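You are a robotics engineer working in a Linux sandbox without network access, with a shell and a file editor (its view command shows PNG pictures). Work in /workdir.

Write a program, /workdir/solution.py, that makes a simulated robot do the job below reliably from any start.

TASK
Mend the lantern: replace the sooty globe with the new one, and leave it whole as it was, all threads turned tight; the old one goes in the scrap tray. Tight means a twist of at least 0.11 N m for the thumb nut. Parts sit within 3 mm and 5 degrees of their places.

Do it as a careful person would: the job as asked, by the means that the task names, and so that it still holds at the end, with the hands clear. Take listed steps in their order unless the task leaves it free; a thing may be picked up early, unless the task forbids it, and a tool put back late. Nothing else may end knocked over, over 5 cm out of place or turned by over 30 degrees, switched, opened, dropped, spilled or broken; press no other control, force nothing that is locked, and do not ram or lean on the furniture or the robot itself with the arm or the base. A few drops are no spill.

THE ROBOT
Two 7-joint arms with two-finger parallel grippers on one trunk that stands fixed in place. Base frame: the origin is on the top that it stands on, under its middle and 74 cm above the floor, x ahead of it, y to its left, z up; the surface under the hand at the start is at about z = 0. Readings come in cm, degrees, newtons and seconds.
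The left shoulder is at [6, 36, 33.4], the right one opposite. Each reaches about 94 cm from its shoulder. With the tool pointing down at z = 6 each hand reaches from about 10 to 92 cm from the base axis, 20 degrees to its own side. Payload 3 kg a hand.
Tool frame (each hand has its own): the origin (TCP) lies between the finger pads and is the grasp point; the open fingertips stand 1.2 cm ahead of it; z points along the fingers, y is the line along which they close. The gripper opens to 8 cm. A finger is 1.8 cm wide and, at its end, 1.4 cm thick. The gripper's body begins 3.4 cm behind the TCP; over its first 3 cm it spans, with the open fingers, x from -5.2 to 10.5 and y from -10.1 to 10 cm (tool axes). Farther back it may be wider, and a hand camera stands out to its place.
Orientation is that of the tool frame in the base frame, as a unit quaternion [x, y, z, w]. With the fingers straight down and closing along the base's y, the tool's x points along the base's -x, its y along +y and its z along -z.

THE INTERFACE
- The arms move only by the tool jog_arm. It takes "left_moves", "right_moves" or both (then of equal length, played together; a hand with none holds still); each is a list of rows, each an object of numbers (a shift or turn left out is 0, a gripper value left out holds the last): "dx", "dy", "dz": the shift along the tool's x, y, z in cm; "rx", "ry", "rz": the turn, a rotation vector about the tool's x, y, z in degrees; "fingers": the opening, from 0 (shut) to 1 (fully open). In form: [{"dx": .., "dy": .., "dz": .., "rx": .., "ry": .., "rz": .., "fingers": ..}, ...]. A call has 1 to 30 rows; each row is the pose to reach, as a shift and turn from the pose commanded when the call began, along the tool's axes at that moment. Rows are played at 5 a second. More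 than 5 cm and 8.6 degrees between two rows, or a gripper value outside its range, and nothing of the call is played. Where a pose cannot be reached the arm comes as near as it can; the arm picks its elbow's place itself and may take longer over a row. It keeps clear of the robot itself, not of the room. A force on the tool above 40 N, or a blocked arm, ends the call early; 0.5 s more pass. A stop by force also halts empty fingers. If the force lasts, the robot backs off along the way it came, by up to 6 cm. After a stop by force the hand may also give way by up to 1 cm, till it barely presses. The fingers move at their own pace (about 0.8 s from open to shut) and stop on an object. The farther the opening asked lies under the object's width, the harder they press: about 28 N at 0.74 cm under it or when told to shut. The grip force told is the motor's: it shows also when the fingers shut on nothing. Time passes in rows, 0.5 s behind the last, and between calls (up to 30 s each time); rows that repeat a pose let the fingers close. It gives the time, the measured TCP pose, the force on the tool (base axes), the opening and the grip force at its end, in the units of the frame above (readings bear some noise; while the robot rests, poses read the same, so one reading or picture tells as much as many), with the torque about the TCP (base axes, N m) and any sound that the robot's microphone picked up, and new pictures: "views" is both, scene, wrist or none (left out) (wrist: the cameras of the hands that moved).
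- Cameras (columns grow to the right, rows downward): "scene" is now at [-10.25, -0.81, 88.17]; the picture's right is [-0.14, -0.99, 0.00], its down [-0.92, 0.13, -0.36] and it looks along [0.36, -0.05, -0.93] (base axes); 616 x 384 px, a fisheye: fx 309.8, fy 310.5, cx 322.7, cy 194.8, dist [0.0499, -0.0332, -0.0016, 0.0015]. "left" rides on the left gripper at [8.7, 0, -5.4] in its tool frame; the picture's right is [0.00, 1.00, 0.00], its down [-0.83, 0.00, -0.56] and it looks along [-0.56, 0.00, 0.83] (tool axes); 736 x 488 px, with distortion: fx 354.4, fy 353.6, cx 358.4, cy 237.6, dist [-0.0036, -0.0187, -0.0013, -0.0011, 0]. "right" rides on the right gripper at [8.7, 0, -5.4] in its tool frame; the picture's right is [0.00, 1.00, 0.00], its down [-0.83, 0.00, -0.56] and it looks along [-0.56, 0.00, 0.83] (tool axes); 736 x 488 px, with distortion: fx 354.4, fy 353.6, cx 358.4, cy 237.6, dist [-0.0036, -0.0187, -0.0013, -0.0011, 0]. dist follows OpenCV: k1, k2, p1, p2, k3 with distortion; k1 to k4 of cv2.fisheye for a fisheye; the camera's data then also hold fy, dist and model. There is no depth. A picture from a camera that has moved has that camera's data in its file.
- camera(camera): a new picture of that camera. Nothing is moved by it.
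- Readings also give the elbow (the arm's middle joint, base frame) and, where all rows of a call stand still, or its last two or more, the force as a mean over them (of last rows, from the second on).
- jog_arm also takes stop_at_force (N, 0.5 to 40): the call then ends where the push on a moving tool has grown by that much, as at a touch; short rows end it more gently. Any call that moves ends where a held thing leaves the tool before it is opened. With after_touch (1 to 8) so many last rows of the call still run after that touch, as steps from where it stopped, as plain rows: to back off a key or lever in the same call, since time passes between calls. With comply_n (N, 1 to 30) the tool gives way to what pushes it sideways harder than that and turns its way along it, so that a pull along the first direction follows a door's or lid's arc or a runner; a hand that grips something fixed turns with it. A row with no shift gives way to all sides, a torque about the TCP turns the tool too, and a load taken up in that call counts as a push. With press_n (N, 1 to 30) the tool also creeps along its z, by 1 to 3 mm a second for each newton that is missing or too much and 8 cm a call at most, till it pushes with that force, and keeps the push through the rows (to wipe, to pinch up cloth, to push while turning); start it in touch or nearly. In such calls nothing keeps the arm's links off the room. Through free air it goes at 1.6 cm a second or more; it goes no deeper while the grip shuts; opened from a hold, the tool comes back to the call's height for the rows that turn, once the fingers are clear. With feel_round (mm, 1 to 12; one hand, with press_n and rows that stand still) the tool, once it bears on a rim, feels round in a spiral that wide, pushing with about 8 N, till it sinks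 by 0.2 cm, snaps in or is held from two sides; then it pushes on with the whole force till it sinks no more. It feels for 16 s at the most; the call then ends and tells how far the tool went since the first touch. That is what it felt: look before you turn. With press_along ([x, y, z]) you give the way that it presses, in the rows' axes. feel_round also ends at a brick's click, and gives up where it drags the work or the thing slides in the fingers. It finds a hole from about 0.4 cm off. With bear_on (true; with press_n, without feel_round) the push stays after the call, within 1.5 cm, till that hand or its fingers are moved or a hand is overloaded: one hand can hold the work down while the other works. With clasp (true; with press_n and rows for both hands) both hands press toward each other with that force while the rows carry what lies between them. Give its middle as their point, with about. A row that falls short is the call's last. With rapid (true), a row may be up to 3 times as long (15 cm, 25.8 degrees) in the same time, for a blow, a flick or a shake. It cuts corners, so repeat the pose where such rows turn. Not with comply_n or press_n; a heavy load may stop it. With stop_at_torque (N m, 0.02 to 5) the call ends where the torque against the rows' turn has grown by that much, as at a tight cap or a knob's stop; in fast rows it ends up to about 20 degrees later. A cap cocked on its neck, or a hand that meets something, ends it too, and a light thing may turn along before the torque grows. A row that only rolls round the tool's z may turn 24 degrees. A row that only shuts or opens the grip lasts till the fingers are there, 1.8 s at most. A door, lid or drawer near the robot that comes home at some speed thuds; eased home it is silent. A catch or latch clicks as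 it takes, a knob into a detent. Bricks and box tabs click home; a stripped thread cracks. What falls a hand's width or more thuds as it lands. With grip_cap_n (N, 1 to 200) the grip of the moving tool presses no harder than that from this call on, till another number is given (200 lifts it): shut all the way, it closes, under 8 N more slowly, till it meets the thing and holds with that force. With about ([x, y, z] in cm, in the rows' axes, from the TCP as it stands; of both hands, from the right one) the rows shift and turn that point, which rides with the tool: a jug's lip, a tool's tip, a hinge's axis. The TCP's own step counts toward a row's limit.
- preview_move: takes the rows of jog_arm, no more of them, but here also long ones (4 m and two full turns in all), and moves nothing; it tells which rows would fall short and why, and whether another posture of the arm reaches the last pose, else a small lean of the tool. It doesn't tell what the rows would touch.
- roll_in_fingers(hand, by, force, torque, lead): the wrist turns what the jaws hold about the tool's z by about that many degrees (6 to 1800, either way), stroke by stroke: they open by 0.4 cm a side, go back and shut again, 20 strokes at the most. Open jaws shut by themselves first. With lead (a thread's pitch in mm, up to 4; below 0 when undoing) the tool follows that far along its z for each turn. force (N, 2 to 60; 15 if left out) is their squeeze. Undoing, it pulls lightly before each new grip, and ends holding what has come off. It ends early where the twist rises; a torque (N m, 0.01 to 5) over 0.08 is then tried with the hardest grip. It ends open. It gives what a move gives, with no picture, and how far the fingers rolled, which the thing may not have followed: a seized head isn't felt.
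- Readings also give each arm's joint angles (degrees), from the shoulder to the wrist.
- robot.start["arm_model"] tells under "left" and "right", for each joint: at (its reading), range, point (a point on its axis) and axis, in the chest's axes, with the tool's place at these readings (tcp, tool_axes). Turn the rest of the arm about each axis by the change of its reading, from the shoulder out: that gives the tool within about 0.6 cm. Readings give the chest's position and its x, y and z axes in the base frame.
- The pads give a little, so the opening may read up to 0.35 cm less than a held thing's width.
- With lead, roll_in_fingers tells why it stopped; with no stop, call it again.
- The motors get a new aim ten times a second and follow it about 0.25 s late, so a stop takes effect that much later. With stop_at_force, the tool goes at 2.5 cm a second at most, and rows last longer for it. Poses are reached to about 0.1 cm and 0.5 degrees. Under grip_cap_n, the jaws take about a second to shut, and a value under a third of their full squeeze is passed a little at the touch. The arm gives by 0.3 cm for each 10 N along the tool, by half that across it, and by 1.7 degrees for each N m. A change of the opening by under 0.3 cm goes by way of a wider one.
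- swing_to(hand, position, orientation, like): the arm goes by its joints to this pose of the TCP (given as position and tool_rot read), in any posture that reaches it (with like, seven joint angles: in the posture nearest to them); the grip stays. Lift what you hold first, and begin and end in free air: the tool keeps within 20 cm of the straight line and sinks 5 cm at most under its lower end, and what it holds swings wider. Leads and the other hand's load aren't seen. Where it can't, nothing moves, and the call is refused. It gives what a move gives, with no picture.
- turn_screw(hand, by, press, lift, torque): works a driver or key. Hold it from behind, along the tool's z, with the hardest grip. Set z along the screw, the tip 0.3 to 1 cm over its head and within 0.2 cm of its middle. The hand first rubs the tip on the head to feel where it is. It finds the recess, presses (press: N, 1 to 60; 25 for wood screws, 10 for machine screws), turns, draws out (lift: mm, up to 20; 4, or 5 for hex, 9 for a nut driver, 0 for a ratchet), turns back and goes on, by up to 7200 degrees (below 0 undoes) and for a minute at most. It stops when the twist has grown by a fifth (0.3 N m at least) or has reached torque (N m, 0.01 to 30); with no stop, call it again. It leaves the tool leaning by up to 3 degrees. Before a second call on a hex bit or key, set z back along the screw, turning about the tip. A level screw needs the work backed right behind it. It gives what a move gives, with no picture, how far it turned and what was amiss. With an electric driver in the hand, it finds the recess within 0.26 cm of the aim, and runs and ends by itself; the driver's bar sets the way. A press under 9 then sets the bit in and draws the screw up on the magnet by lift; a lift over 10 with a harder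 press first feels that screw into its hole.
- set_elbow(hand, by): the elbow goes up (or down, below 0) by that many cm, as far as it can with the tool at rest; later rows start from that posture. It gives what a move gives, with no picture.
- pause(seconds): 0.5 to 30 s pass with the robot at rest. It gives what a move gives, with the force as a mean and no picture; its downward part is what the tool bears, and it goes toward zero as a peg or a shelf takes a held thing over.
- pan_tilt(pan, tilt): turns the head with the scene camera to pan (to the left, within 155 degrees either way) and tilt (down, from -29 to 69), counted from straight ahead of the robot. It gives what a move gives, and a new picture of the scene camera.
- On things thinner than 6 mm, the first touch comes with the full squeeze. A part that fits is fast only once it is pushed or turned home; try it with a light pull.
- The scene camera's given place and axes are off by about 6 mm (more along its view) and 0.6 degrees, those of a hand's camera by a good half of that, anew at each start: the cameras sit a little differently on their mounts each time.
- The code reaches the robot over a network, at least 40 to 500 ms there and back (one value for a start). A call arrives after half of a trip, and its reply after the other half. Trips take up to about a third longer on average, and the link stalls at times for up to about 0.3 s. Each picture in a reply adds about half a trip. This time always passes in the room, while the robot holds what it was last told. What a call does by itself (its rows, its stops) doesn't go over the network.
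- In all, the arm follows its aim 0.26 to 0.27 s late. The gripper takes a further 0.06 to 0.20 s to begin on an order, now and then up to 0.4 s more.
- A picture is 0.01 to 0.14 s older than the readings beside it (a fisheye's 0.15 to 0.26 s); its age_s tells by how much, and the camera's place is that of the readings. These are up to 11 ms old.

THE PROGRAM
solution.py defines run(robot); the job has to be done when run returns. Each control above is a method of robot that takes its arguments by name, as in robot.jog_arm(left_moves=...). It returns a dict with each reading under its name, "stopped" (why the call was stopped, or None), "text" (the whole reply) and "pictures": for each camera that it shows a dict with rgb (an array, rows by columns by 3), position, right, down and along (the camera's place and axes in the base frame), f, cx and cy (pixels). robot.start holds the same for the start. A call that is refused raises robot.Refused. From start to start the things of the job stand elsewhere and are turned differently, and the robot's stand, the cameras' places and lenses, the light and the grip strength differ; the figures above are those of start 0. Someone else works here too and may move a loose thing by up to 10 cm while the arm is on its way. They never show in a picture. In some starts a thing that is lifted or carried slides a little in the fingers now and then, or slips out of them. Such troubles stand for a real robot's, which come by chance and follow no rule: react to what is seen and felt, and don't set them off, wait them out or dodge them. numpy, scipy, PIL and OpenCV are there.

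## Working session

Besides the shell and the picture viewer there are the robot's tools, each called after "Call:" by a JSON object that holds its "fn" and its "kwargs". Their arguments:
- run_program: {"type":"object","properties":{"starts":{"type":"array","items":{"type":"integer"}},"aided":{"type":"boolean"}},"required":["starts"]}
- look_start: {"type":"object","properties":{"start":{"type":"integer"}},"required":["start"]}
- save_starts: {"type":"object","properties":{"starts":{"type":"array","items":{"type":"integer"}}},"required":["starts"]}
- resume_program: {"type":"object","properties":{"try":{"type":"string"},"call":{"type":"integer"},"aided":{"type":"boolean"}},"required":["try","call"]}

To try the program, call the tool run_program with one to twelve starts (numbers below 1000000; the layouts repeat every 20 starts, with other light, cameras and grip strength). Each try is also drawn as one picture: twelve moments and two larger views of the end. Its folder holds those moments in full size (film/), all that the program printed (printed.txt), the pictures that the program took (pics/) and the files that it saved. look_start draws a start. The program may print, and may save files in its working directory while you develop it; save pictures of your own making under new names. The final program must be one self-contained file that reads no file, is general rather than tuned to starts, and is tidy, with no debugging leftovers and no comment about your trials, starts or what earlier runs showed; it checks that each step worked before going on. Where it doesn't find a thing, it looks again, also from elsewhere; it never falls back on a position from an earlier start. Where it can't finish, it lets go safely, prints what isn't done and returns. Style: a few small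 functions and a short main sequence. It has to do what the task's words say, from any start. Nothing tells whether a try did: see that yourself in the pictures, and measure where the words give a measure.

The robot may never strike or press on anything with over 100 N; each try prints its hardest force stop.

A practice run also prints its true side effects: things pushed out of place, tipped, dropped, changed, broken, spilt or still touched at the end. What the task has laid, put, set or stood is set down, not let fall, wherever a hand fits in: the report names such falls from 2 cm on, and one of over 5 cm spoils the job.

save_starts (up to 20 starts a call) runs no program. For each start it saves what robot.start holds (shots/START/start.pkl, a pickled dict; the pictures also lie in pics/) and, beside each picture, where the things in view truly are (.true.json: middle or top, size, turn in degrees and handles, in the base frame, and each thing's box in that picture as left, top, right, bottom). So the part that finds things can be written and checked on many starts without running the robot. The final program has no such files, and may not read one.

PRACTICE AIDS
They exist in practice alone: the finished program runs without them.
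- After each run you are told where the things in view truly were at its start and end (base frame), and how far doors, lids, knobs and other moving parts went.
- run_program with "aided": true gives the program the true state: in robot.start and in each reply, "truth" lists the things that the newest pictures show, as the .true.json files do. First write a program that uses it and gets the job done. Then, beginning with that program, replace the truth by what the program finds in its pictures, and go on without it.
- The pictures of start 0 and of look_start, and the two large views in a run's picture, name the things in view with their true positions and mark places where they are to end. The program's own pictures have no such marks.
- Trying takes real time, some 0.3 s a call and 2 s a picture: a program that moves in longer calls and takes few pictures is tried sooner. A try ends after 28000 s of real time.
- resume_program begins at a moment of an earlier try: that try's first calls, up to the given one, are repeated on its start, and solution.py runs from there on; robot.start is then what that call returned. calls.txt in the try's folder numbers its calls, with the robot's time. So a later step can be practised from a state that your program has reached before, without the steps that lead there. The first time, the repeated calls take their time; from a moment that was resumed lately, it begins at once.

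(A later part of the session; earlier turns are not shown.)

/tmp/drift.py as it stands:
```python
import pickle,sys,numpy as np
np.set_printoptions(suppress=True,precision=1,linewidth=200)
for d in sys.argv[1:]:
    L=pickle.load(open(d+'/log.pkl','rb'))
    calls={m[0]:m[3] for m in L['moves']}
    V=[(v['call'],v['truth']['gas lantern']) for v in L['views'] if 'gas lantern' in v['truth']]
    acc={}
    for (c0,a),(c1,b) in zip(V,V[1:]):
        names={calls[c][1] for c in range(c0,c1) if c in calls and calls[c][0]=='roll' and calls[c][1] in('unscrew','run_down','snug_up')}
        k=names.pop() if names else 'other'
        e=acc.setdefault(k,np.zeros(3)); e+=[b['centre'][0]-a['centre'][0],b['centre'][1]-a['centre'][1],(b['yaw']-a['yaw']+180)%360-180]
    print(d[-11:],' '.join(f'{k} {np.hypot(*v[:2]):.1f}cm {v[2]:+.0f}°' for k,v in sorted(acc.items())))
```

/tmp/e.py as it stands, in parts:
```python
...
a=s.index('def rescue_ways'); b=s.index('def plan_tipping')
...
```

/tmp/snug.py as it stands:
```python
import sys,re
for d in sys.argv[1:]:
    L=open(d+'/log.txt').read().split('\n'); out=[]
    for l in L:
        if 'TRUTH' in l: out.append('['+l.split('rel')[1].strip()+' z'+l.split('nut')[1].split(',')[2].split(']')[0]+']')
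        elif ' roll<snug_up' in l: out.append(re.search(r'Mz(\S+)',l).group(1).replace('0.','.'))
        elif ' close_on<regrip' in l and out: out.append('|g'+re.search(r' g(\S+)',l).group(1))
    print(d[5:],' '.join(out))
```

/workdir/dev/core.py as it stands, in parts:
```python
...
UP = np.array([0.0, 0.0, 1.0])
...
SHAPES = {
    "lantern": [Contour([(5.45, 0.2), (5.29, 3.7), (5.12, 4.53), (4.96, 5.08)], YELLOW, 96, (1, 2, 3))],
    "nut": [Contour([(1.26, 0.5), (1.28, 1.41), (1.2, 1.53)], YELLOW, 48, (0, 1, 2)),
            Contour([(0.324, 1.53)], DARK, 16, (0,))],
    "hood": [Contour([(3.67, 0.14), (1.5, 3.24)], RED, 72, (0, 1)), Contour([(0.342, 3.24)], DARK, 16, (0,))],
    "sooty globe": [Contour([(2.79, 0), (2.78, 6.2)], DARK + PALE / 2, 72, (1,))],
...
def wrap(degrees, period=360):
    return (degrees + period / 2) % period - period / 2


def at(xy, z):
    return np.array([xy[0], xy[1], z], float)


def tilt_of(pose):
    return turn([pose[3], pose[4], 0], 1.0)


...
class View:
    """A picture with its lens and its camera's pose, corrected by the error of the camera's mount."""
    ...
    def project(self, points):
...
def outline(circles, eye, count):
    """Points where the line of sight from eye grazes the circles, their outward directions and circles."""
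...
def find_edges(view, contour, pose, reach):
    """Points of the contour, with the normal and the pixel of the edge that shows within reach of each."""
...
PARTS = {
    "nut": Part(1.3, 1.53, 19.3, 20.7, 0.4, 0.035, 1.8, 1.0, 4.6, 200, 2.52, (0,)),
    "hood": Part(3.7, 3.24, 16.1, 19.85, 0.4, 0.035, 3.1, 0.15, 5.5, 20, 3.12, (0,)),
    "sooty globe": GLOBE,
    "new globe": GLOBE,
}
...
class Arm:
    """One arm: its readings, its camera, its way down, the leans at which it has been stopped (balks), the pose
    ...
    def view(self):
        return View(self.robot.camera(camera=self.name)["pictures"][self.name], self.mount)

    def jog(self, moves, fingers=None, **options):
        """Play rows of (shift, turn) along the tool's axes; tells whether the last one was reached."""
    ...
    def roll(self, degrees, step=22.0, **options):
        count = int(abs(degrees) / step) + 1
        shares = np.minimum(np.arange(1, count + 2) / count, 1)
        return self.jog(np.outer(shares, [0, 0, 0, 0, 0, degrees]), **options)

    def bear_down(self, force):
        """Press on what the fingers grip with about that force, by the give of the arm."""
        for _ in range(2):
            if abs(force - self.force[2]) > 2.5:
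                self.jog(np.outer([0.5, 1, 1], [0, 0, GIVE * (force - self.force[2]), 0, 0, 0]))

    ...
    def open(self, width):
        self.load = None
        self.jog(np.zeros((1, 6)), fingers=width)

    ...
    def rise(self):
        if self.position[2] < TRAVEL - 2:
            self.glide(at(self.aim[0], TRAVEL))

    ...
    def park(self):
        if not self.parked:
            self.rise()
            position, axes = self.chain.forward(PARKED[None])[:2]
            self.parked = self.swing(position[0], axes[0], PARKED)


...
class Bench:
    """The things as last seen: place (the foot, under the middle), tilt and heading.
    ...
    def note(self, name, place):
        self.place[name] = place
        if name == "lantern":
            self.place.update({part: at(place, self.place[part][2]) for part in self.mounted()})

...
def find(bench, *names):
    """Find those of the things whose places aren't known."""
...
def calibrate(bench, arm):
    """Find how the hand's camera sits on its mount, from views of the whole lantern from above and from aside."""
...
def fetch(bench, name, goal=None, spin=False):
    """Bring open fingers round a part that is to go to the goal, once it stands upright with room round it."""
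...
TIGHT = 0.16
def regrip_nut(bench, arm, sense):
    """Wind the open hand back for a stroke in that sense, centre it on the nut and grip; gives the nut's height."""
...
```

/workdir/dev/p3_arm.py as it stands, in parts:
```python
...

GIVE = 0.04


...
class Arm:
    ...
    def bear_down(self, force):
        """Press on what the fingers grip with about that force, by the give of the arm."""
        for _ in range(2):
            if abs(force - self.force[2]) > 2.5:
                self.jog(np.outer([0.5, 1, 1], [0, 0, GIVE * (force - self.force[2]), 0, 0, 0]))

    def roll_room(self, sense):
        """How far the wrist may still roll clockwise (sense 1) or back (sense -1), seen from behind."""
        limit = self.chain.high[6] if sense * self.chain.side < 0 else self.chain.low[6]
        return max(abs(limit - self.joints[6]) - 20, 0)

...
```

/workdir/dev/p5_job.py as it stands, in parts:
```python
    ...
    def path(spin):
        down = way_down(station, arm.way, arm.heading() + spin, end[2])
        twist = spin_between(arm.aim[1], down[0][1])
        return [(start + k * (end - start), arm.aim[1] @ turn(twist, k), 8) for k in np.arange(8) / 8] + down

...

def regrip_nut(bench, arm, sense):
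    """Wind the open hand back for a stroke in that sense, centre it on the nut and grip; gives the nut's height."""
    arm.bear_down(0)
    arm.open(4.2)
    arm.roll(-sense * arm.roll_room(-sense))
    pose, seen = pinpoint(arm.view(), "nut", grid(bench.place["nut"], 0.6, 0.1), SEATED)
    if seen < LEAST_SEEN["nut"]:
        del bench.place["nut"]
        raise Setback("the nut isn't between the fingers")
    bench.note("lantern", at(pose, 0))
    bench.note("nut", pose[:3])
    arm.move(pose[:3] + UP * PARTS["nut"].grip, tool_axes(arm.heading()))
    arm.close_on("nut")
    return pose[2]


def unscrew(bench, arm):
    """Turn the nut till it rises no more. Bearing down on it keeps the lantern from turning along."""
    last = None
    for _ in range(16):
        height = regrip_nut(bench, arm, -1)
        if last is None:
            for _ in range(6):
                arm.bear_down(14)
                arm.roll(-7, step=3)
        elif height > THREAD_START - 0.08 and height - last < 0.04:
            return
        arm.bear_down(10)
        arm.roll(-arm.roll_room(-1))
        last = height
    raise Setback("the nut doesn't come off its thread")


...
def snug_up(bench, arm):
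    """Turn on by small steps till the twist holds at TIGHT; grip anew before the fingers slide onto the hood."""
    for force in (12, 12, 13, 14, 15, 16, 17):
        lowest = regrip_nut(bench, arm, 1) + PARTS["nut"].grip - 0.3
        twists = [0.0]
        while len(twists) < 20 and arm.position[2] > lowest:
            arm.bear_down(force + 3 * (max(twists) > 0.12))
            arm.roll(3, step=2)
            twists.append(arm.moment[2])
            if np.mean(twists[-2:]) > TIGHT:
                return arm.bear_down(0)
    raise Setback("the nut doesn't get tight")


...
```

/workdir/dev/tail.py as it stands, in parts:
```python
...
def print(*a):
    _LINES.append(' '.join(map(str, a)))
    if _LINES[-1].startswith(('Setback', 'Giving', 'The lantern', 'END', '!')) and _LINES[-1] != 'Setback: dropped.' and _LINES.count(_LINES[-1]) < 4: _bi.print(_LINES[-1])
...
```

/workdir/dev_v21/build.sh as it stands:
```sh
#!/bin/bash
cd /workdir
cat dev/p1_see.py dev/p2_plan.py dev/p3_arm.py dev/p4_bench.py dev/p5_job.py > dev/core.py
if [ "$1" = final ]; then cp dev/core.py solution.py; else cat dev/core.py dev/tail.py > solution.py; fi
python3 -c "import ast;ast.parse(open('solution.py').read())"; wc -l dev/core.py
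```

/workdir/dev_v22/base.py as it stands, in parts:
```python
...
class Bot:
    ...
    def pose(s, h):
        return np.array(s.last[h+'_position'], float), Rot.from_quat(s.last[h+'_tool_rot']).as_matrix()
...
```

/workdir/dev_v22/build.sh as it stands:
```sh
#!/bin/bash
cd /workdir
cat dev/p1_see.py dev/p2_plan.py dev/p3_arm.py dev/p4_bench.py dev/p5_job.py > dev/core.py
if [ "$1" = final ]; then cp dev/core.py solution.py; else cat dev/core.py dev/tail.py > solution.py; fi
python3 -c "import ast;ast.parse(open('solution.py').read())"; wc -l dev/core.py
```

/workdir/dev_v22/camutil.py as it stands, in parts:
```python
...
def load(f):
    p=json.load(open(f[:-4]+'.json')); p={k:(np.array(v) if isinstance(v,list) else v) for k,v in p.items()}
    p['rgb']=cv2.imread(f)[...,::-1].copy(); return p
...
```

```bash
cd /workdir; cat > dev/x5.py <<'EOF'

def _bear_flat(self, force):
    for _ in range(2):
        excess = self.force - force * UP
        if np.linalg.norm(excess) > 2.5:
            self.jog(np.outer([0.5, 1, 1], np.r_[(np.array([0.02, 0.02, 0.04]) * excess) @ self.aim[1], 0, 0, 0]))
_bear_old = Arm.bear_down

def _regrip(bench, arm, wind):
    if wind: return regrip_nut(bench, arm, 1)
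    room = arm.roll_room
    arm.roll_room = lambda sense: 0.0
    try: return regrip_nut(bench, arm, 1)
    finally: del arm.roll_room

def _snug_x(bench, arm, wind, forces):
    log = []
    for force in forces:
        lowest = _regrip(bench, arm, wind or not log) + PARTS["nut"].grip - 0.3
        log.append('|')
        twists = [0.0]
        while len(twists) < 20 and arm.position[2] > lowest:
            arm.bear_down(force + 3 * (max(twists) > 0.12))
            arm.roll(3, step=2)
            twists.append(arm.moment[2]); log.append(str(round(100 * arm.moment[2])))
            if np.mean(twists[-2:]) > TIGHT:
                arm.bear_down(0); return ' '.join(log)
    return ' '.join(log) + ' FAILED'

def _exp(robot):
    bench = Bench(robot); find(bench)
    for name in ("sooty globe", "hood", "nut"): bench.note(name, at(bench.place["lantern"], PARTS[name].seat))
    bench.arms[0].park(); arm = bench.arms[1]; calibrate(bench, arm)
    bench.arms = [arm]
    arm = fetch(bench, 'nut', spin=True)
    def truth():
        T = arm.view().picture['truth']; l, n = T['gas lantern'], T['thumb nut']
        return np.array([*l['centre'][:2], l['yaw'], wrap(n['yaw'] - l['yaw'])])
    for rep in range(3):
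        for label, wind, bear, forces in (('A', True, _bear_old, (12,) * 6), ('B', False, _bear_old, (12,) * 6), ('C', False, _bear_flat, (12,) * 6), ('D', False, _bear_flat, (8,) * 6)):
            Arm.bear_down = _bear_flat
            t = truth(); _bi.print('!', 'before undo', t)
            for _ in range(4):
                regrip_nut(bench, arm, -1)
                for _ in range(14):
                    arm.bear_down(10); arm.roll(-4, step=3)
                    if truth()[3] > 24 + 3 * rep: break
                else: continue
                break
            Arm.bear_down = bear
            arm.bear_down(0); a = truth()
            s = _snug_x(bench, arm, wind, forces); b = truth()
            _bi.print(f'! {label} rel {a[3]:.0f} -> {b[3]:.0f}, lantern {np.linalg.norm((b - a)[:2]):.1f} cm {wrap(b[2] - a[2]):.0f} deg:', s)
    arm.open(5); arm.rise(); arm.park()
_run = _exp
EOF
sed -i "s/t = truth(); _bi.print('!', 'before undo', t)/pass/" dev/x5.py; cat dev/core.py dev/tail.py dev/x5.py > solution.py
```

```text
(no output)
```

Call:
{"fn": "run_program", "kwargs": {"starts": [88,71], "aided": true}}

```text
start 88: the program ran to its end; ended at 1042 s after 949 calls; force stops 0; side effects: none; picture: runs/032_start88/film.png
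truly, at the start (base frame, cm): gas lantern middle [39.2, 0.6, 10.4], turned -108.0 degrees; new globe middle [29.5, 19.4, 3.1], turned 5.0 degrees; hood middle [39.2, 0.6, 17.7], turned -108.0 degrees; thumb nut middle [39.2, 0.6, 20.1], turned -108.0 degrees; sooty globe middle [39.2, 0.6, 13.5], turned -108.0 degrees; scrap tray top [21.3, -10.5, 0.4], turned -56.0 degrees; leaflet middle [62.1, -21.5, 13.3], turned -93.0 degrees
truly, at the end (base frame, cm): gas lantern middle [39.3, -0.7, 10.4], turned -115.0 degrees; new globe middle [29.5, 19.4, 3.1], turned 5.0 degrees; hood middle [39.3, -0.7, 17.7], turned -114.0 degrees; thumb nut middle [39.3, -0.7, 20.1], turned -113.0 degrees; sooty globe middle [39.2, -0.7, 13.5], turned -115.0 degrees; scrap tray top [21.3, -10.5, 0.4], turned -56.0 degrees
! A rel 26 -> 5, lantern 0.2 cm -8 deg: | -1 2 6 9 7 10 17 15 14 | 16 15 | 16 17
! B rel 26 -> 5, lantern 0.2 cm -2 deg: | 1 -1 5 7 9 11 12 13 15 21
! C rel 24 -> 3, lantern 0.1 cm -4 deg: | -5 2 2 8 8 8 16 | 13 16 14 16 | 14 17 | 6 11 6 | 4 5 | -3 1 13 13 FAILED
! D rel 25 -> 5, lantern 0.2 cm -2 deg: | 2 2 -3 4 6 9 11 9 10 20 17
! A rel 31 -> 6, lantern 0.0 cm -2 deg: | -3 2 3 3 7 6 12 15 12 19 20
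! B rel 32 -> 6, lantern 0.3 cm -4 deg: | -3 2 4 5 4 11 11 8 16 16 17
! C rel 28 -> 4, lantern 0.2 cm -3 deg: | 4 -2 1 2 8 9 9 | 7 18 10 17 | 18 17
! D rel 30 -> 2, lantern 0.1 cm -2 deg: | 1 -3 -2 4 6 9 9 10 6 13 13 16 17
! A rel 33 -> 6, lantern 0.1 cm -2 deg: | 2 3 1 5 6 7 8 11 14 17 18
! B rel 35 -> 8, lantern 0.1 cm -3 deg: | 0 -3 -1 0 3 11 11 10 12 19 18
! C rel 33 -> 4, lantern 0.1 cm -2 deg: | 5 0 5 2 7 -1 7 3 16 12 15 | 17 18
! D rel 32 -> 2, lantern 0.1 cm -2 deg: | -3 -1 6 8 5 7 8 10 8 17 15 18
END clock 1042.1 calls 949 views 203 cpu 29

start 71: the program ran to its end; ended at 1248 s after 901 calls; force stops 0; side effects: none; picture: runs/032_start71/film.png
truly, at the start (base frame, cm): gas lantern middle [30.7, 10.1, 10.4], turned -18.0 degrees; new globe middle [27.8, 27.4, 3.1], turned 115.0 degrees; hood middle [30.7, 10.1, 17.7], turned -18.0 degrees; thumb nut middle [30.7, 10.1, 20.1], turned -18.0 degrees; sooty globe middle [30.7, 10.1, 13.5], turned -18.0 degrees; scrap tray top [21.1, -13.1, 0.4], turned -121.0 degrees; leaflet middle [56.8, -28.2, 13.3], turned -101.0 degrees
truly, at the end (base frame, cm): gas lantern middle [31.2, 10.5, 10.4], turned -32.0 degrees; new globe middle [27.8, 27.4, 3.1], turned 115.0 degrees; hood middle [31.1, 10.6, 17.7], turned -32.0 degrees; thumb nut middle [31.2, 10.5, 20.1], turned -28.0 degrees; sooty globe middle [31.1, 10.6, 13.5], turned -32.0 degrees; scrap tray top [21.1, -13.1, 0.4], turned -121.0 degrees
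! A rel 26 -> 3, lantern 0.2 cm -6 deg: | 0 3 3 4 2 -4 8 9 | 11 11 13 19 13 20
! B rel 27 -> 4, lantern 0.1 cm -4 deg: | -2 4 2 8 9 8 5 9 4 -2 | 9 10 11 17 21
! C rel 26 -> 0, lantern 0.1 cm -5 deg: | 3 5 4 5 6 8 2 -6 | 9 7 10 16 13 17 12 19 21
! D rel 26 -> 2, lantern 0.1 cm -9 deg: | 5 5 4 9 11 11 15 4 10 5 2 | 9 16 15 13 15 24
! A rel 28 -> 1, lantern 0.3 cm -10 deg: | 1 0 1 4 4 7 8 12 10 | -2 1 12 14 14 15 12 16 20
! B rel 30 -> 6, lantern 0.3 cm -5 deg: | -1 -1 6 0 8 0 10 7 8 14 5 6 | -1 9 11 24
! C rel 29 -> 7, lantern 0.2 cm -1 deg: | 5 6 4 9 13 15 19
! D rel 30 -> 5, lantern 0.1 cm -8 deg: | -1 1 4 6 8 9 11 10 10 20 11 15 1 2 1 11 | 15 20
! A rel 32 -> 4, lantern 0.2 cm -5 deg: | 1 4 2 3 8 10 6 14 14 19
! B rel 31 -> 5, lantern 0.1 cm -4 deg: | -3 7 6 9 6 5 12 14 17 19
! C rel 33 -> 2, lantern 0.1 cm -6 deg: | 2 6 -2 3 9 12 13 10 14 17 | 6 3 8 8 1 4 18 12 | 18 14 21
! D rel 32 -> 4, lantern 0.0 cm -2 deg: | 1 2 3 3 5 10 10 9 10 19 16
END clock 1247.4 calls 901 views 173 cpu 26
```

```bash
cd /workdir/dev; python3 - <<'EOF'
import sys; sys.path.insert(0,'/tmp'); from ed import sub
sub('p3_arm.py','''GIVE = 0.04
''','''GIVE = np.array([0.02, 0.02, 0.04])  # cm per N
''')
sub('p3_arm.py','''        """Press on what the fingers grip with about that force, by the give of the arm."""
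        for _ in range(2):
            if abs(force - self.force[2]) > 2.5:
                self.jog(np.outer([0.5, 1, 1], [0, 0, GIVE * (force - self.force[2]), 0, 0, 0]))
''','''        """Press straight down on what the fingers grip with about that force, by the give of the arm."""
        for _ in range(2):
            excess = self.force - force * UP
            if np.linalg.norm(excess) > 2.5:
                self.jog(np.outer([0.5, 1, 1], np.r_[(GIVE * excess) @ self.aim[1], 0, 0, 0]))
''')
sub('p5_job.py','''def regrip_nut(bench, arm, sense):
    """Wind the open hand back for a stroke in that sense, centre it on the nut and grip; gives the nut's height."""
    arm.bear_down(0)
    arm.open(4.2)
    arm.roll(-sense * arm.roll_room(-sense))
''','''def regrip_nut(bench, arm, sense, stroke=360):
    """Get the open hand ready for a stroke in that sense, centre it on the nut and grip; gives the nut's height."""
    arm.bear_down(0)
    arm.open(4.2)
    if arm.roll_room(sense) < stroke:
        arm.roll(-sense * arm.roll_room(-sense))
''')
sub('p5_job.py','''    for force in (12, 12, 13, 14, 15, 16, 17):
        lowest = regrip_nut(bench, arm, 1) + PARTS["nut"].grip - 0.3
''','''    for force in (8, 8, 9, 9, 10, 11, 12, 13, 14):
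        lowest = regrip_nut(bench, arm, 1, stroke=60) + PARTS["nut"].grip - 0.3
''')
sub('p5_job.py','''                arm.bear_down(14)
''','''                arm.bear_down(13)
''')
EOF
cd ..; dev/build.sh
```

```text
1299 dev/core.py
```

Call:
{"fn": "run_program", "kwargs": {"starts": [88,90,91,92,93,94,95,96,97,98,99], "aided": true}}

```text
start 88: the program ran to its end; ended at 828 s after 540 calls; force stops 0; side effects: none; picture: runs/033_start88/film.png
truly, at the start (base frame, cm): gas lantern middle [39.2, 0.6, 10.4], turned -108.0 degrees; new globe middle [29.5, 19.4, 3.1], turned 5.0 degrees; hood middle [39.2, 0.6, 17.7], turned -108.0 degrees; thumb nut middle [39.2, 0.6, 20.1], turned -108.0 degrees; sooty globe middle [39.2, 0.6, 13.5], turned -108.0 degrees; scrap tray top [21.3, -10.5, 0.4], turned -56.0 degrees; leaflet middle [62.1, -21.5, 13.3], turned -93.0 degrees
truly, at the end (base frame, cm): gas lantern middle [39.3, 0.2, 10.4], turned -117.0 degrees; new globe middle [39.2, 0.2, 13.5], turned -6.0 degrees; hood middle [39.4, 0.2, 17.7], turned -115.0 degrees; thumb nut middle [39.3, 0.2, 20.0], turned -42.0 degrees; sooty globe middle [21.1, -11.1, 3.5], turned -106.0 degrees; scrap tray top [21.3, -10.5, 0.4], turned -56.0 degrees
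The lantern is mended.
END clock 827.5 calls 540 views 79 cpu 60

start 90: the program ran to its end; ended at 814 s after 493 calls; force stops 0; side effects: none; picture: runs/033_start90/film.png
truly, at the start (base frame, cm): gas lantern middle [21.6, -3.5, 10.4], turned -72.0 degrees; new globe middle [22.0, 13.1, 3.1], turned -47.0 degrees; hood middle [21.6, -3.5, 17.7], turned -72.0 degrees; thumb nut middle [21.6, -3.5, 20.1], turned -72.0 degrees; sooty globe middle [21.6, -3.5, 13.5], turned -72.0 degrees; scrap tray top [25.9, -24.7, 0.4], turned -113.0 degrees; leaflet middle [50.8, -21.3, 13.3], turned -81.0 degrees
truly, at the end (base frame, cm): gas lantern middle [22.0, -3.8, 10.4], turned -82.0 degrees; new globe middle [22.0, -3.8, 13.5], turned -62.0 degrees; hood middle [22.0, -3.7, 17.7], turned -54.0 degrees; thumb nut middle [22.0, -3.8, 20.0], turned 143.0 degrees; sooty globe middle [25.9, -24.1, 3.5], turned -67.0 degrees; scrap tray top [25.9, -24.7, 0.4], turned -113.0 degrees
The lantern is mended.
END clock 813.9 calls 493 views 77 cpu 60

start 91: the program ran to its end; ended at 1182 s after 592 calls; force stops 0; side effects: none; picture: runs/033_start91/film.png
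truly, at the start (base frame, cm): gas lantern middle [30.7, 10.1, 10.4], turned -18.0 degrees; new globe middle [27.9, 27.4, 3.1], turned 115.0 degrees; hood middle [30.7, 10.1, 17.7], turned -18.0 degrees; thumb nut middle [30.7, 10.1, 20.1], turned -18.0 degrees; sooty globe middle [30.7, 10.1, 13.5], turned -18.0 degrees; scrap tray top [21.1, -13.1, 0.4], turned -121.0 degrees; leaflet middle [56.8, -28.2, 13.3], turned -101.0 degrees
truly, at the end (base frame, cm): gas lantern middle [30.9, 10.1, 10.4], turned -24.0 degrees; new globe middle [30.9, 10.1, 13.5], turned 106.0 degrees; hood middle [30.9, 10.1, 17.7], turned -25.0 degrees; thumb nut middle [30.9, 10.1, 20.0], turned -20.0 degrees; sooty globe middle [21.1, -12.9, 3.5], turned -14.0 degrees; scrap tray top [21.1, -13.1, 0.4], turned -121.0 degrees
Setback: the new globe doesn't go onto the lantern.
The lantern is mended.
END clock 1182.0 calls 592 views 86 cpu 71

start 92: the program ran to its end; ended at 848 s after 497 calls; force stops 0; side effects: none; picture: runs/033_start92/film.png
truly, at the start (base frame, cm): gas lantern middle [20.8, 20.0, 10.4], turned -83.0 degrees; new globe middle [8.9, 6.7, 3.1], turned -23.0 degrees; hood middle [20.8, 20.0, 17.7], turned -83.0 degrees; thumb nut middle [20.8, 20.0, 20.1], turned -83.0 degrees; sooty globe middle [20.8, 20.0, 13.5], turned -83.0 degrees; scrap tray top [19.6, -8.9, 0.4], turned -10.0 degrees
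truly, at the end (base frame, cm): gas lantern middle [21.1, 19.6, 10.4], turned -86.0 degrees; new globe middle [21.0, 19.7, 13.5], turned -30.0 degrees; hood middle [21.1, 19.7, 17.7], turned -69.0 degrees; thumb nut middle [21.1, 19.6, 20.0], turned -84.0 degrees; sooty globe middle [19.0, -9.1, 3.5], turned -64.0 degrees; scrap tray top [19.6, -8.9, 0.4], turned -10.0 degrees
Setback: the hood is no longer between the fingers.
The lantern is mended.
END clock 847.5 calls 497 views 80 cpu 62

start 93: the program ran to its end; ended at 778 s after 506 calls; force stops 0; side effects: none; picture: runs/033_start93/film.png
truly, at the start (base frame, cm): gas lantern middle [34.7, 2.7, 10.4], turned -135.0 degrees; new globe middle [25.2, 19.2, 3.1], turned -41.0 degrees; hood middle [34.7, 2.7, 17.7], turned -135.0 degrees; thumb nut middle [34.7, 2.7, 20.1], turned -135.0 degrees; sooty globe middle [34.7, 2.7, 13.5], turned -135.0 degrees; scrap tray top [23.1, -15.6, 0.4], turned -71.0 degrees; leaflet middle [59.8, -21.6, 13.3], turned -97.0 degrees
truly, at the end (base frame, cm): gas lantern middle [34.3, 2.6, 10.4], turned -132.0 degrees; new globe middle [34.2, 2.6, 13.5], turned -40.0 degrees; hood middle [34.4, 2.6, 17.7], turned -128.0 degrees; thumb nut middle [34.3, 2.6, 20.0], turned -94.0 degrees; sooty globe middle [22.9, -16.1, 3.5], turned -152.0 degrees; scrap tray top [23.1, -15.6, 0.4], turned -71.0 degrees
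The lantern is mended.
END clock 777.7 calls 506 views 80 cpu 61

start 94: the program ran to its end; ended at 775 s after 485 calls; force stops 0; side effects: none; picture: runs/033_start94/film.png
truly, at the start (base frame, cm): gas lantern middle [37.4, 0.6, 10.4], turned -124.0 degrees; new globe middle [25.9, 23.5, 3.1], turned -93.0 degrees; hood middle [37.4, 0.6, 17.7], turned -124.0 degrees; thumb nut middle [37.4, 0.6, 20.1], turned -124.0 degrees; sooty globe middle [37.4, 0.6, 13.5], turned -124.0 degrees; scrap tray top [20.2, -23.0, 0.4], turned -128.0 degrees; leaflet middle [60.3, -25.3, 13.3], turned -102.0 degrees
truly, at the end (base frame, cm): gas lantern middle [37.1, 0.6, 10.4], turned -130.0 degrees; new globe middle [37.1, 0.6, 13.5], turned -107.0 degrees; hood middle [37.1, 0.6, 17.7], turned -115.0 degrees; thumb nut middle [37.1, 0.6, 20.0], turned 74.0 degrees; sooty globe middle [20.1, -22.8, 3.5], turned -117.0 degrees; scrap tray top [20.2, -23.0, 0.4], turned -128.0 degrees
The lantern is mended.
END clock 775.2 calls 485 views 77 cpu 61

start 95: the program ran to its end; ended at 859 s after 488 calls; force stops 0; side effects: none; picture: runs/033_start95/film.png
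truly, at the start (base frame, cm): gas lantern middle [47.0, 21.0, 10.4], turned -90.0 degrees; new globe middle [32.7, 39.4, 3.1], turned -178.0 degrees; hood middle [47.0, 21.0, 17.7], turned -90.0 degrees; thumb nut middle [47.0, 21.0, 20.1], turned -90.0 degrees; sooty globe middle [47.0, 21.0, 13.5], turned -90.0 degrees; scrap tray top [24.7, 15.1, 0.4], turned 86.0 degrees; leaflet middle [58.9, -20.5, 13.3], turned -74.0 degrees
truly, at the end (base frame, cm): gas lantern middle [46.8, 21.2, 10.4], turned -92.0 degrees; new globe middle [46.8, 21.2, 13.5], turned 179.0 degrees; hood middle [46.8, 21.2, 17.7], turned -98.0 degrees; thumb nut middle [46.8, 21.2, 20.0], turned 159.0 degrees; sooty globe middle [24.0, 15.1, 3.5], turned -149.0 degrees; scrap tray top [24.7, 15.1, 0.4], turned 86.0 degrees
The lantern is mended.
END clock 859.1 calls 488 views 77 cpu 59

start 96: the program ran to its end; ended at 980 s after 541 calls; force stops 0; side effects: none; picture: runs/033_start96/film.png
truly, at the start (base frame, cm): gas lantern middle [29.1, 5.8, 10.4], turned -142.0 degrees; new globe middle [41.8, 27.0, 3.1], turned 1.0 degrees; hood middle [29.1, 5.8, 17.7], turned -142.0 degrees; thumb nut middle [29.1, 5.8, 20.1], turned -142.0 degrees; sooty globe middle [29.1, 5.8, 13.5], turned -142.0 degrees; scrap tray top [20.0, -16.2, 0.4], turned -105.0 degrees; leaflet middle [52.9, -8.1, 13.3], turned -101.0 degrees
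truly, at the end (base frame, cm): gas lantern middle [29.2, 5.0, 10.4], turned -162.0 degrees; new globe middle [29.3, 4.9, 13.5], turned -20.0 degrees; hood middle [29.2, 5.0, 17.7], turned 132.0 degrees; thumb nut middle [29.2, 5.0, 20.0], turned 139.0 degrees; sooty globe middle [19.8, -17.3, 3.5], turned -149.0 degrees; scrap tray top [20.0, -16.2, 0.4], turned -105.0 degrees
Setback: the hood doesn't show upright between the fingers.
The lantern is mended.
END clock 979.9 calls 541 views 84 cpu 67

start 97: the program ran to its end; ended at 973 s after 563 calls; force stops 0; side effects: none; picture: runs/033_start97/film.png
truly, at the start (base frame, cm): gas lantern middle [37.6, -4.8, 10.4], turned -92.0 degrees; new globe middle [13.5, 19.3, 3.1], turned -119.0 degrees; hood middle [37.6, -4.8, 17.7], turned -92.0 degrees; thumb nut middle [37.6, -4.8, 20.1], turned -92.0 degrees; sooty globe middle [37.6, -4.8, 13.5], turned -92.0 degrees; scrap tray top [21.3, -20.0, 0.4], turned -112.0 degrees; leaflet middle [62.2, -14.8, 13.3], turned -85.0 degrees
truly, at the end (base frame, cm): gas lantern middle [37.6, -5.1, 10.4], turned -106.0 degrees; new globe middle [37.6, -5.1, 13.5], turned -165.0 degrees; hood middle [37.6, -5.1, 17.7], turned -80.0 degrees; thumb nut middle [37.6, -5.1, 20.0], turned 24.0 degrees; sooty globe middle [20.9, -19.9, 3.5], turned -120.0 degrees; scrap tray top [21.3, -20.0, 0.4], turned -112.0 degrees
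Setback: the hood is no longer between the fingers.
Setback: the hood is no longer between the fingers.
Setback: the nut is no longer between the fingers.
The lantern is mended.
END clock 973.2 calls 563 views 87 cpu 83

start 98: the program ran to its end; ended at 999 s after 559 calls; force stops 0; side effects: none; picture: runs/033_start98/film.png
truly, at the start (base frame, cm): gas lantern middle [34.2, 2.2, 10.4], turned -65.0 degrees; new globe middle [26.7, 27.0, 3.1], turned -33.0 degrees; hood middle [34.2, 2.2, 17.7], turned -65.0 degrees; thumb nut middle [34.2, 2.2, 20.1], turned -65.0 degrees; sooty globe middle [34.2, 2.2, 13.5], turned -65.0 degrees; scrap tray top [25.9, -24.1, 0.4], turned -92.0 degrees; leaflet middle [52.4, -29.4, 13.3], turned -89.0 degrees
truly, at the end (base frame, cm): gas lantern middle [34.0, 1.8, 10.4], turned -77.0 degrees; new globe middle [34.0, 1.9, 13.5], turned -53.0 degrees; hood middle [34.1, 1.8, 17.7], turned -80.0 degrees; thumb nut middle [34.0, 1.8, 20.0], turned -29.0 degrees; sooty globe middle [25.9, -25.0, 3.5], turned -67.0 degrees; scrap tray top [25.9, -24.1, 0.4], turned -92.0 degrees
Setback: the nut is no longer between the fingers.
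The lantern is mended.
END clock 998.4 calls 559 views 85 cpu 71

start 99: the program ran to its end; ended at 851 s after 541 calls; force stops 0; side effects: none; picture: runs/033_start99/film.png
truly, at the start (base frame, cm): gas lantern middle [17.7, 5.9, 10.4], turned -68.0 degrees; new globe middle [25.3, 20.9, 3.1], turned 76.0 degrees; hood middle [17.7, 5.9, 17.7], turned -68.0 degrees; thumb nut middle [17.7, 5.9, 20.1], turned -68.0 degrees; sooty globe middle [17.7, 5.9, 13.5], turned -68.0 degrees; scrap tray top [33.4, -13.2, 0.4], turned -108.0 degrees; leaflet middle [61.9, -3.1, 13.3], turned -89.0 degrees; scrap tray middle [33.4, -13.2, 1.5], turned -108.0 degrees
truly, at the end (base frame, cm): gas lantern middle [17.5, 5.3, 10.4], turned -71.0 degrees; new globe middle [17.4, 5.2, 13.5], turned 70.0 degrees; hood middle [17.5, 5.3, 17.7], turned -57.0 degrees; thumb nut middle [17.5, 5.3, 20.0], turned 127.0 degrees; sooty globe middle [33.0, -13.0, 3.5], turned -64.0 degrees; scrap tray top [33.4, -13.2, 0.4], turned -108.0 degrees
Setback: the nut is no longer between the fingers.
The lantern is mended.
END clock 851.2 calls 541 views 81 cpu 71
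```

```bash
cd /workdir; python3 /tmp/snug.py runs/033_* | cut -c1-330; python3 /tmp/drift.py runs/033_*; for s in 97 98 99; do n=$(grep -n "Setback: the nut" runs/033_start$s/log.txt | head -1 | cut -d: -f1); sed -n "$((n-4)),$((n+6))p" runs/033_start$s/log.txt | grep -v "fit \|lantern\|tray\|match" | cut -c1-200; echo ....; done
```

```text
033_start88 [99.0 z 20.0] |g22.2 .08 .03 .1 .1 .05 .08 .03 -.02 .07 .12 .14 .12 .13 |g21.6 .06 .14 .1 .07 .11 .13 |g22.5 .1 .05 .09 .03 .03 .03 |g22.3 .11 .11 .16 .17 [74.0 z 20.1]
033_start90 [-110.0 z 20.0] |g29.8 .03 .05 .07 .08 .1 .16 .12 .14 .08 .15 .15 .17 .16 [-135.0 z 20.0]
033_start91 [29.0 z 20.0] |g26.9 .09 .05 .08 .05 .08 .09 .1 .09 .1 .16 .09 .19 .14 [4.0 z 20.1]
033_start92 [30.0 z 20.0] |g41.1 .03 .04 .09 .07 .08 .04 .08 .11 .14 .18 .22 [3.0 z 20.0]
033_start93 [52.0 z 20.0] |g28.9 .06 .07 .05 .12 .17 .16 [38.0 z 20.0]
033_start94 [-132.0 z 20.0] |g21.3 .05 .07 .02 .08 .09 .11 .05 .08 .1 .08 .13 .16 .19 [-156.0 z 20.1]
033_start95 [-87.0 z 20.0] |g22.7 .08 .04 .03 .12 .03 .1 .02 .2 .16 [-109.0 z 20.1]
033_start96 [-35.0 z 20.0] |g33.5 .08 .05 .02 .06 .08 .07 .1 .12 .1 .16 .14 .2 [-59.0 z 20.0]
033_start97 [151.0 z 20.1] |g21.7 .04 .06 .04 -.02 .07 .06 .12 .08 .08 .11 .08 .1 .18 .15 [130.0 z 20.1]
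033_start98 [72.0 z 20.0] |g22.7 .09 .05 .06 .07 .1 .09 .12 .1 .17 .11 .18 .1 .15 .11 .13 .17 .14 .02 .08 |g23.1 -.05 .04 .12 .16 .17 [48.0 z 20.0]
033_start99 [-139.0 z 20.0] |g43.2 .1 .04 .07 .04 .09 .11 .15 .11 .17 .12 .24 [-162.0 z 20.1]
033_start88 other 0.1cm -1° run_down 0.1cm +1° snug_up 0.1cm -11° unscrew 0.1cm +2°
033_start90 other 0.0cm +0° run_down 0.6cm -5° snug_up 0.1cm -10° unscrew 0.1cm +5°
033_start91 other 0.3cm +0° run_down 0.1cm +0° snug_up 0.1cm -10° unscrew 0.2cm +4°
033_start92 other 0.1cm +0° run_down 0.2cm -2° snug_up 0.1cm -5° unscrew 0.2cm +4°
033_start93 other 0.1cm +0° run_down 0.2cm +2° snug_up 0.1cm -1° unscrew 0.1cm +2°
033_start94 other 0.0cm +1° run_down 0.1cm -3° snug_up 0.1cm -11° unscrew 0.3cm +7°
033_start95 other 0.0cm -1° run_down 0.1cm -1° snug_up 0.1cm -2° unscrew 0.1cm +2°
033_start96 other 0.0cm +0° run_down 0.7cm -10° snug_up 0.1cm -11° unscrew 0.1cm +1°
033_start97 other 0.0cm +0° run_down 0.1cm +0° snug_up 0.2cm -16° unscrew 0.0cm +2°
033_start98 other 0.1cm +0° run_down 0.1cm +2° snug_up 0.4cm -15° unscrew 0.0cm +1°
033_start99 other 0.1cm +0° run_down 0.6cm +0° snug_up 0.0cm -7° unscrew 0.1cm +4°
365  644.8 r close_in<fetch           p[23.15  5.04  1.83] F[-0.4  0.9  0.3] Mz-0.01 w4.58 g0.1 q7 92 
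366  646.3 r close_on<put_on          p[23.14  5.04  1.83] F[ 0.  -0.2 -0.2] Mz0.03 w2.52 g22.0 q7 92 
367  647.9 r lift<put_on              p[23.11  5.08  2.92] F[-0.3  1.3 -0.6] Mz0.01 w2.52 g22.4 q7 92 
369  650.4 r carry_over<go_over       p[23.38  5.09 16.6 ] F[-0.7 -0.8  0.9] Mz-0.01 w0.0 g15.2 q7 90 stopped in row 7 (right hand): the held thing left the tool; the commanded pose is now the measure
Setback: the nut is no longer between the fingers.
370  652.0 r open<free_hands          p[23.33  5.01 16.47] F[ 0.3  0.6 -0.2] Mz-0.01 w7.99 g0.0 q7 90 
371  654.5 r rise<free_hands          p[23.21  4.98 35.92] F[-1.1 -0.9 -1.2] Mz0.0 w7.99 g0.0 q7 89 
....
351  650.2 r close_in<fetch           p[19.91 13.97  4.69] F[-0.2  0.1 -0.6] Mz0.02 w4.6 g0.0 q7 -28 
352  652.9 r close_in<fetch           p[19.88 13.87  1.87] F[0.2 0.1 0.7] Mz-0.03 w4.6 g0.1 q7 -28 
353  654.6 r close_on<put_on          p[19.87 13.87  1.87] F[ 0.6 -0.1  0.8] Mz0.01 w2.51 g23.0 q7 -28 
354  656.3 r lift<put_on              p[19.89 13.78  2.82] F[0.4 0.4 0.4] Mz-0.02 w0.03 g15.6 q7 -28 
Setback: the nut is no longer between the fingers.
355  658.2 r open<free_hands          p[19.88 13.78  2.8 ] F[ 0.1  0.4 -0.3] Mz-0.01 w8.03 g0.0 q7 -28 
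356  661.6 r rise<free_hands          p[19.75 13.69 36.04] F[ 0.9 -0.2 -0.1] Mz0.01 w8.03 g0.0 q7 -30 
      sight v59 call 357 nut True score 0.73 [19.82 13.86  0.  ] lie 0 0.0 true [19.8  13.9   0.05] tilt 0
....
335  539.8 l close_in<fetch           p[35.    8.12  1.82] F[-0.7  0.  -0.1] Mz0.01 w4.64 g0.1 q7 41 
336  541.2 l close_on<put_on          p[35.    8.13  1.82] F[-0.7 -0.1  0.5] Mz0.02 w2.45 g42.6 q7 41 
337  542.7 l lift<put_on              p[35.02  8.16  2.83] F[ 0.   0.  -1.1] Mz-0.01 w2.45 g43.1 q7 39 
339  544.7 l carry_over<go_over       p[34.95  8.32 13.99] F[ 0.3  0.5 -0.1] Mz0.02 w0.0 g33.0 q7 -12 stopped in row 6 (left hand): the held thing left the tool; the commanded pose is now the measured
Setback: the nut is no longer between the fingers.
340  546.4 l open<free_hands          p[35.04  8.36 13.87] F[ 0.4  0.  -0.1] Mz0.01 w7.98 g0.1 q7 -12 
341  548.8 l rise<free_hands          p[35.07  8.31 35.98] F[0.4 0.5 0.1] Mz-0.05 w7.98 g0.0 q7 -23 
....
```

```bash
cd /workdir; n=$(grep -n "Setback" runs/033_start91/log.txt | head -1 | cut -d: -f1); sed -n "$((n-75)),$((n-45))p" runs/033_start91/log.txt | cut -c1-150; echo ...; grep "pose_in_hand.*new globe" runs/033_start91/log.txt; echo; n=$(grep -n "Setback" runs/033_start96/log.txt | head -1 | cut -d: -f1); sed -n "$((n-4)),$((n+12))p" runs/033_start96/log.txt | cut -c1-170
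```

```text
251  511.0 l close_in<fetch           p[27.84 27.29  8.22] F[ 1.3 -0.4  0.1] Mz0.0 w7.97 g0.0 q7 7 
252  513.8 l close_in<fetch           p[27.89 27.32  5.25] F[-0.1 -0.5 -0.6] Mz0.01 w7.97 g0.0 q7 5 
253  516.2 l close_on<put_on          p[27.89 27.32  5.26] F[-0.2 -0.9  0.1] Mz-0.01 w5.53 g13.5 q7 5 
254  518.0 l lift<put_on              p[27.85 27.4   6.21] F[ 0.3 -0.3 -0.2] Mz0.01 w5.53 g13.5 q7 6 
256  521.4 l carry_over<go_over       p[27.74 27.33 27.97] F[ 0.3 -0.3  0.1] Mz0.02 w5.53 g13.4 q7 26 
257  523.8 l carry_over<go_over       p[30.62 10.31 27.99] F[ 0.8 -0.5  0.2] Mz-0.02 w5.53 g13.6 q7 37 
258  525.2 l approach<seat            p[30.71 10.21 27.98] F[-0.9  0.1  0.3] Mz0.02 w5.53 g13.5 q7 37 
        fit examine v[40] lantern [30.71 10.09  0.    0.    0.  ] seen 1.00 err [ 0.01 -0.11 -0.05] tilt 0 yaw -14.0
      sight v40 call 259 lantern True score 0.88 [30.71 10.09  0.  ] lie 0 0.0 true [30.7  10.2   0.05] tilt 0
260  527.5 l approach<seat            p[30.7  10.13 27.86] F[ 0.6 -0.4 -0.7] Mz0.02 w5.53 g13.5 q7 37 
        fit examine v[41] lantern [30.71 10.09  0.    0.    0.  ] seen 1.00 err [ 0.01 -0.11 -0.05] tilt 0 yaw -14.0
      sight v41 call 261 lantern True score 0.88 [30.71 10.09  0.  ] lie 0 0.0 true [30.7  10.2   0.05] tilt 0
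262  529.7 l thread_on<seat           p[30.7  10.13 27.86] F[ 0.5  0.  -0.5] Mz0.01 w5.53 g13.3 q7 37 
        fit pose_in_hand v[42] new globe [30.5   9.89 22.58 -1.77  2.27] seen 0.48 err [-0.2  -0.21 -0.02] tilt 0 yaw 115.0
264  531.8 l thread_on<seat           p[30.7  10.19 26.96] F[-0.3  0.5 -1.2] Mz-0.05 w5.53 g13.3 q7 38 
265  538.2 l thread_on<seat           p[30.78 10.12 16.82] F[ 0.7  0.2 -0.6] Mz0.01 w5.53 g13.3 q7 28 
266  540.9 l thread_on<seat           p[30.74 10.09 16.16] F[-0.1 -0.5 -0.3] Mz0.02 w5.53 g13.7 q7 27 stopped in row 9 (left hand): the force on the t
267  542.5 l thread_on<seat           p[30.58 10.25 16.92] F[ 0.4  0.1 -1.2] Mz-0.06 w5.53 g13.2 q7 28 
268  545.5 l thread_on<seat           p[30.64 10.22 16.17] F[-0.2 -0.3  0.3] Mz0.01 w5.53 g13.7 q7 27 stopped in row 10 (left hand): the force on the 
269  547.1 l thread_on<seat           p[30.7  10.14 16.87] F[-0.3 -0.4 -0.7] Mz0.04 w5.53 g13.1 q7 28 
270  549.9 l thread_on<seat           p[30.69 10.05 16.12] F[ 0.9  0.1 -0.9] Mz-0.01 w5.53 g13.3 q7 27 stopped in row 10 (left hand): the force on the
271  553.5 l thread_on<seat           p[30.58 10.15 27.94] F[-0.1 -0.3  0. ] Mz-0.02 w5.53 g13.5 q7 38 
        fit pose_in_hand v[43] new globe [30.51 10.02 22.64 -0.57  0.98] seen 0.44 err [-0.19 -0.18 -0.06] tilt 3 yaw 115.0
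273  555.6 l thread_on<seat           p[30.7  10.15 26.94] F[ 0.7 -0.2 -1. ] Mz-0.02 w5.53 g13.3 q7 38 
274  561.9 l thread_on<seat           p[30.75 10.07 16.98] F[ 0.   0.2 -0.6] Mz0.0 w5.53 g13.6 q7 28 
275  565.1 l thread_on<seat           p[30.69 10.15 16.16] F[-0.5 -0.3 -0.1] Mz0.01 w5.53 g13.1 q7 27 stopped in row 11 (left hand): the force on the 
276  566.7 l thread_on<seat           p[30.71 10.38 16.87] F[ 0.4 -0.4 -0.6] Mz0.01 w5.53 g13.2 q7 28 
277  569.6 l thread_on<seat           p[30.65 10.2  16.17] F[ 0.2 -0.7 -0.2] Mz0.03 w5.53 g13.0 q7 27 stopped in row 9 (left hand): the force on the t
278  571.2 l thread_on<seat           p[30.83  9.99 16.91] F[ 0.1 -0.2 -0.8] Mz0.03 w5.53 g13.1 q7 28 
279  574.2 l thread_on<seat           p[30.68 10.02 16.11] F[-0.1  0.  -0.5] Mz-0.01 w5.53 g13.5 q7 27 stopped in row 10 (left hand): the force on the
280  576.0 l thread_on<seat           p[30.89 10.32 16.95] F[ 0.   0.7 -0.1] Mz-0.02 w5.53 g13.3 q7 28 
...
        fit pose_in_hand v[42] new globe [30.5   9.89 22.58 -1.77  2.27] seen 0.48 err [-0.2  -0.21 -0.02] tilt 0 yaw 115.0
        fit pose_in_hand v[43] new globe [30.51 10.02 22.64 -0.57  0.98] seen 0.44 err [-0.19 -0.18 -0.06] tilt 3 yaw 115.0
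        fit pose_in_hand v[44] new globe [30.51  9.8  22.72 -1.18  1.66] seen 0.48 err [-0.29 -0.3  -0.08] tilt 4 yaw 115.0
        fit pose_in_hand v[51] new globe [30.78 10.09 22.72 -0.09 -0.15] seen 0.58 err [-0.02 -0.11  0.02] tilt 0 yaw 115.0

304  570.9 r roll<measure_axis        p[29.01  5.84 25.7 ] F[-0.4  0.   0.4] Mz0.01 w3.18 g20.0 q7 -147 
        fit seat v[48, 49] lantern [29.12  5.83  0.    0.    0.  ] seen 0.28 err [-0.08  0.03 -0.05] tilt 0 yaw -141.0
305  572.2 r thread_on<seat           p[29.1   5.83 25.78] F[-0.5  0.2 -0.8] Mz-0.01 w3.18 g20.2 q7 -147 
        fit pose_in_hand v[50] hood [28.99  5.73 21.97  4.27 -5.96] seen 0.28 err [-0.11 -0.17 -0.73] tilt 0 yaw 153.0
Setback: the hood doesn't show upright between the fingers.
   options lantern [('right', 0, 0), ('left', 0, 0)] [np.float64(6.0)]
308  576.8 r carry_over<go_over       p[29.1   5.83 25.78] F[ 0.3  0.3 -0.8] Mz0.0 w3.18 g20.4 q7 -147 
309  579.0 r carry_over<go_over       p[38.03 20.11 25.71] F[ 0.4 -0.2  0.4] Mz-0.05 w3.18 g19.9 q7 -168 
310  581.5 r set_down<set_aside       p[38.11 20.05  7.  ] F[-0.9  0.4 -1. ] Mz-0.03 w3.18 g20.8 q7 -176 
311  587.5 r set_down<set_aside       p[38.04 19.98  3.05] F[0.4 0.  0.6] Mz0.01 w3.18 g20.4 q7 -177 stopped in row 26 (right hand): the force on the tool changed by as m
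312  588.8 r open<let_go              p[38.04 19.98  3.04] F[0.4 0.2 1.1] Mz0.02 w5.52 g0.1 q7 -177 
313  590.7 r let_go<set_down          p[38.01 19.97  8.09] F[-0.8 -0.1  0.4] Mz0.03 w5.52 g0.1 q7 -174 
        fit examine v[51] hood [38.02 19.94  0.    0.    0.  ] seen 0.97 err [ 0.02 -0.06  0.  ] tilt 0 yaw 153.0
      sight v51 call 314 hood True score 0.89 [38.02 19.94  0.  ] lie 0 0.0 true [38. 20.  0.] tilt 0
315  592.6 r open<free_hands          p[38.02 19.97  8.06] F[ 0.9  0.3 -0.3] Mz0.0 w7.95 g0.1 q7 -174 
316  595.6 r rise<free_hands          p[38.04 19.96 35.96] F[ 0.3 -0.2 -0.1] Mz-0.01 w7.95 g0.1 q7 -165 
   options hood [('left', 0, 0), ('right', 0, 0)] [np.float64(4.7), np.float64(6.0)]
```

```bash
cd /workdir; cat > /tmp/fitv.py <<'EOF'
import pickle,sys,cv2,numpy as np
sys.path.insert(0,'dev')
from core import *
N={'nut':'thumb nut'}
tiles=[]
for spec in sys.argv[2:]:
    d,name,ids=spec.split(':'); L=pickle.load(open(f'runs/{d}/log.pkl','rb'))
    for i in map(int,ids.split(',')):
        e=[e for e in L['events'] if e[0]=='fit' and e[1]==[i] and e[3][0][0]==name][0]
        v=dict(L['views'][i]); v['rgb']=cv2.imdecode(v['rgb'],1)
        V=View(v,e[2]); pose=e[5][0]; c=pose[:3]+UP*PARTS[name].height/2
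        u=V.project(c); r=1.9*PARTS[name].radius*v['f']/np.linalg.norm(c-V.eye)
        M=np.array([[300/r,0,300-u[0]*300/r],[0,300/r,300-u[1]*300/r]])
        im=cv2.warpAffine(v['rgb'][...,::-1].copy(),M,(600,600),flags=cv2.INTER_CUBIC)
        T=tilt_of(pose)
        for con in SHAPES[name]:
            pts,n,px=find_edges(V,con,pose,2.5)
            for p in V.project(outline(con.circles,(V.eye-pose[:3])@T,con.count)[0]@T.T+pose[:3])@M[:,:2].T+M[:,2]: cv2.circle(im,tuple(np.int32(p)),2,(0,255,0),-1)
            for p in px@M[:,:2].T+M[:,2]: cv2.circle(im,tuple(np.int32(p)),2,(255,0,0),-1)
        cv2.putText(im,f"{d} v{i} seen {e[6][0]:.2f}",(2,14),0,0.5,(255,255,255),1); tiles.append(im)
cv2.imwrite(sys.argv[1],np.hstack(tiles))
EOF
OMP_NUM_THREADS=1 python3 /tmp/fitv.py /tmp/n.png "033_start91:new globe:42,51" 033_start96:hood:50; grep "mount" runs/033_start91/log.txt | sed -n '7p;14p'; grep "fit calibrate" runs/033_start91/log.txt | grep -B2 -A0 "nut" | sed -n '13,15p' | cut -c1-170
```

```text
        mount [ 0.01  0.07  0.53  0.01  0.03 -0.02]
        mount [-0.03 -0.17 -0.14 -0.21  0.09  0.11]
        fit calibrate v[3, 4, 5, 6, 7, 8] nut [30.75 10.02 19.28  0.    0.  ] seen 0.83 err [ 0.05 -0.08 -0.07] tilt 0 yaw -18.0
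        fit calibrate v[3, 4, 5, 6, 7, 8] lantern [30.74 10.03  0.    0.    0.  ] seen 0.25 err [ 0.04 -0.07 -0.05] tilt 0 yaw -18.0
        fit calibrate v[3, 4, 5, 6, 7, 8] hood [30.74 10.05 16.1   0.    0.  ] seen 0.68 err [ 0.04 -0.05  0.  ] tilt 0 yaw -18.0
```

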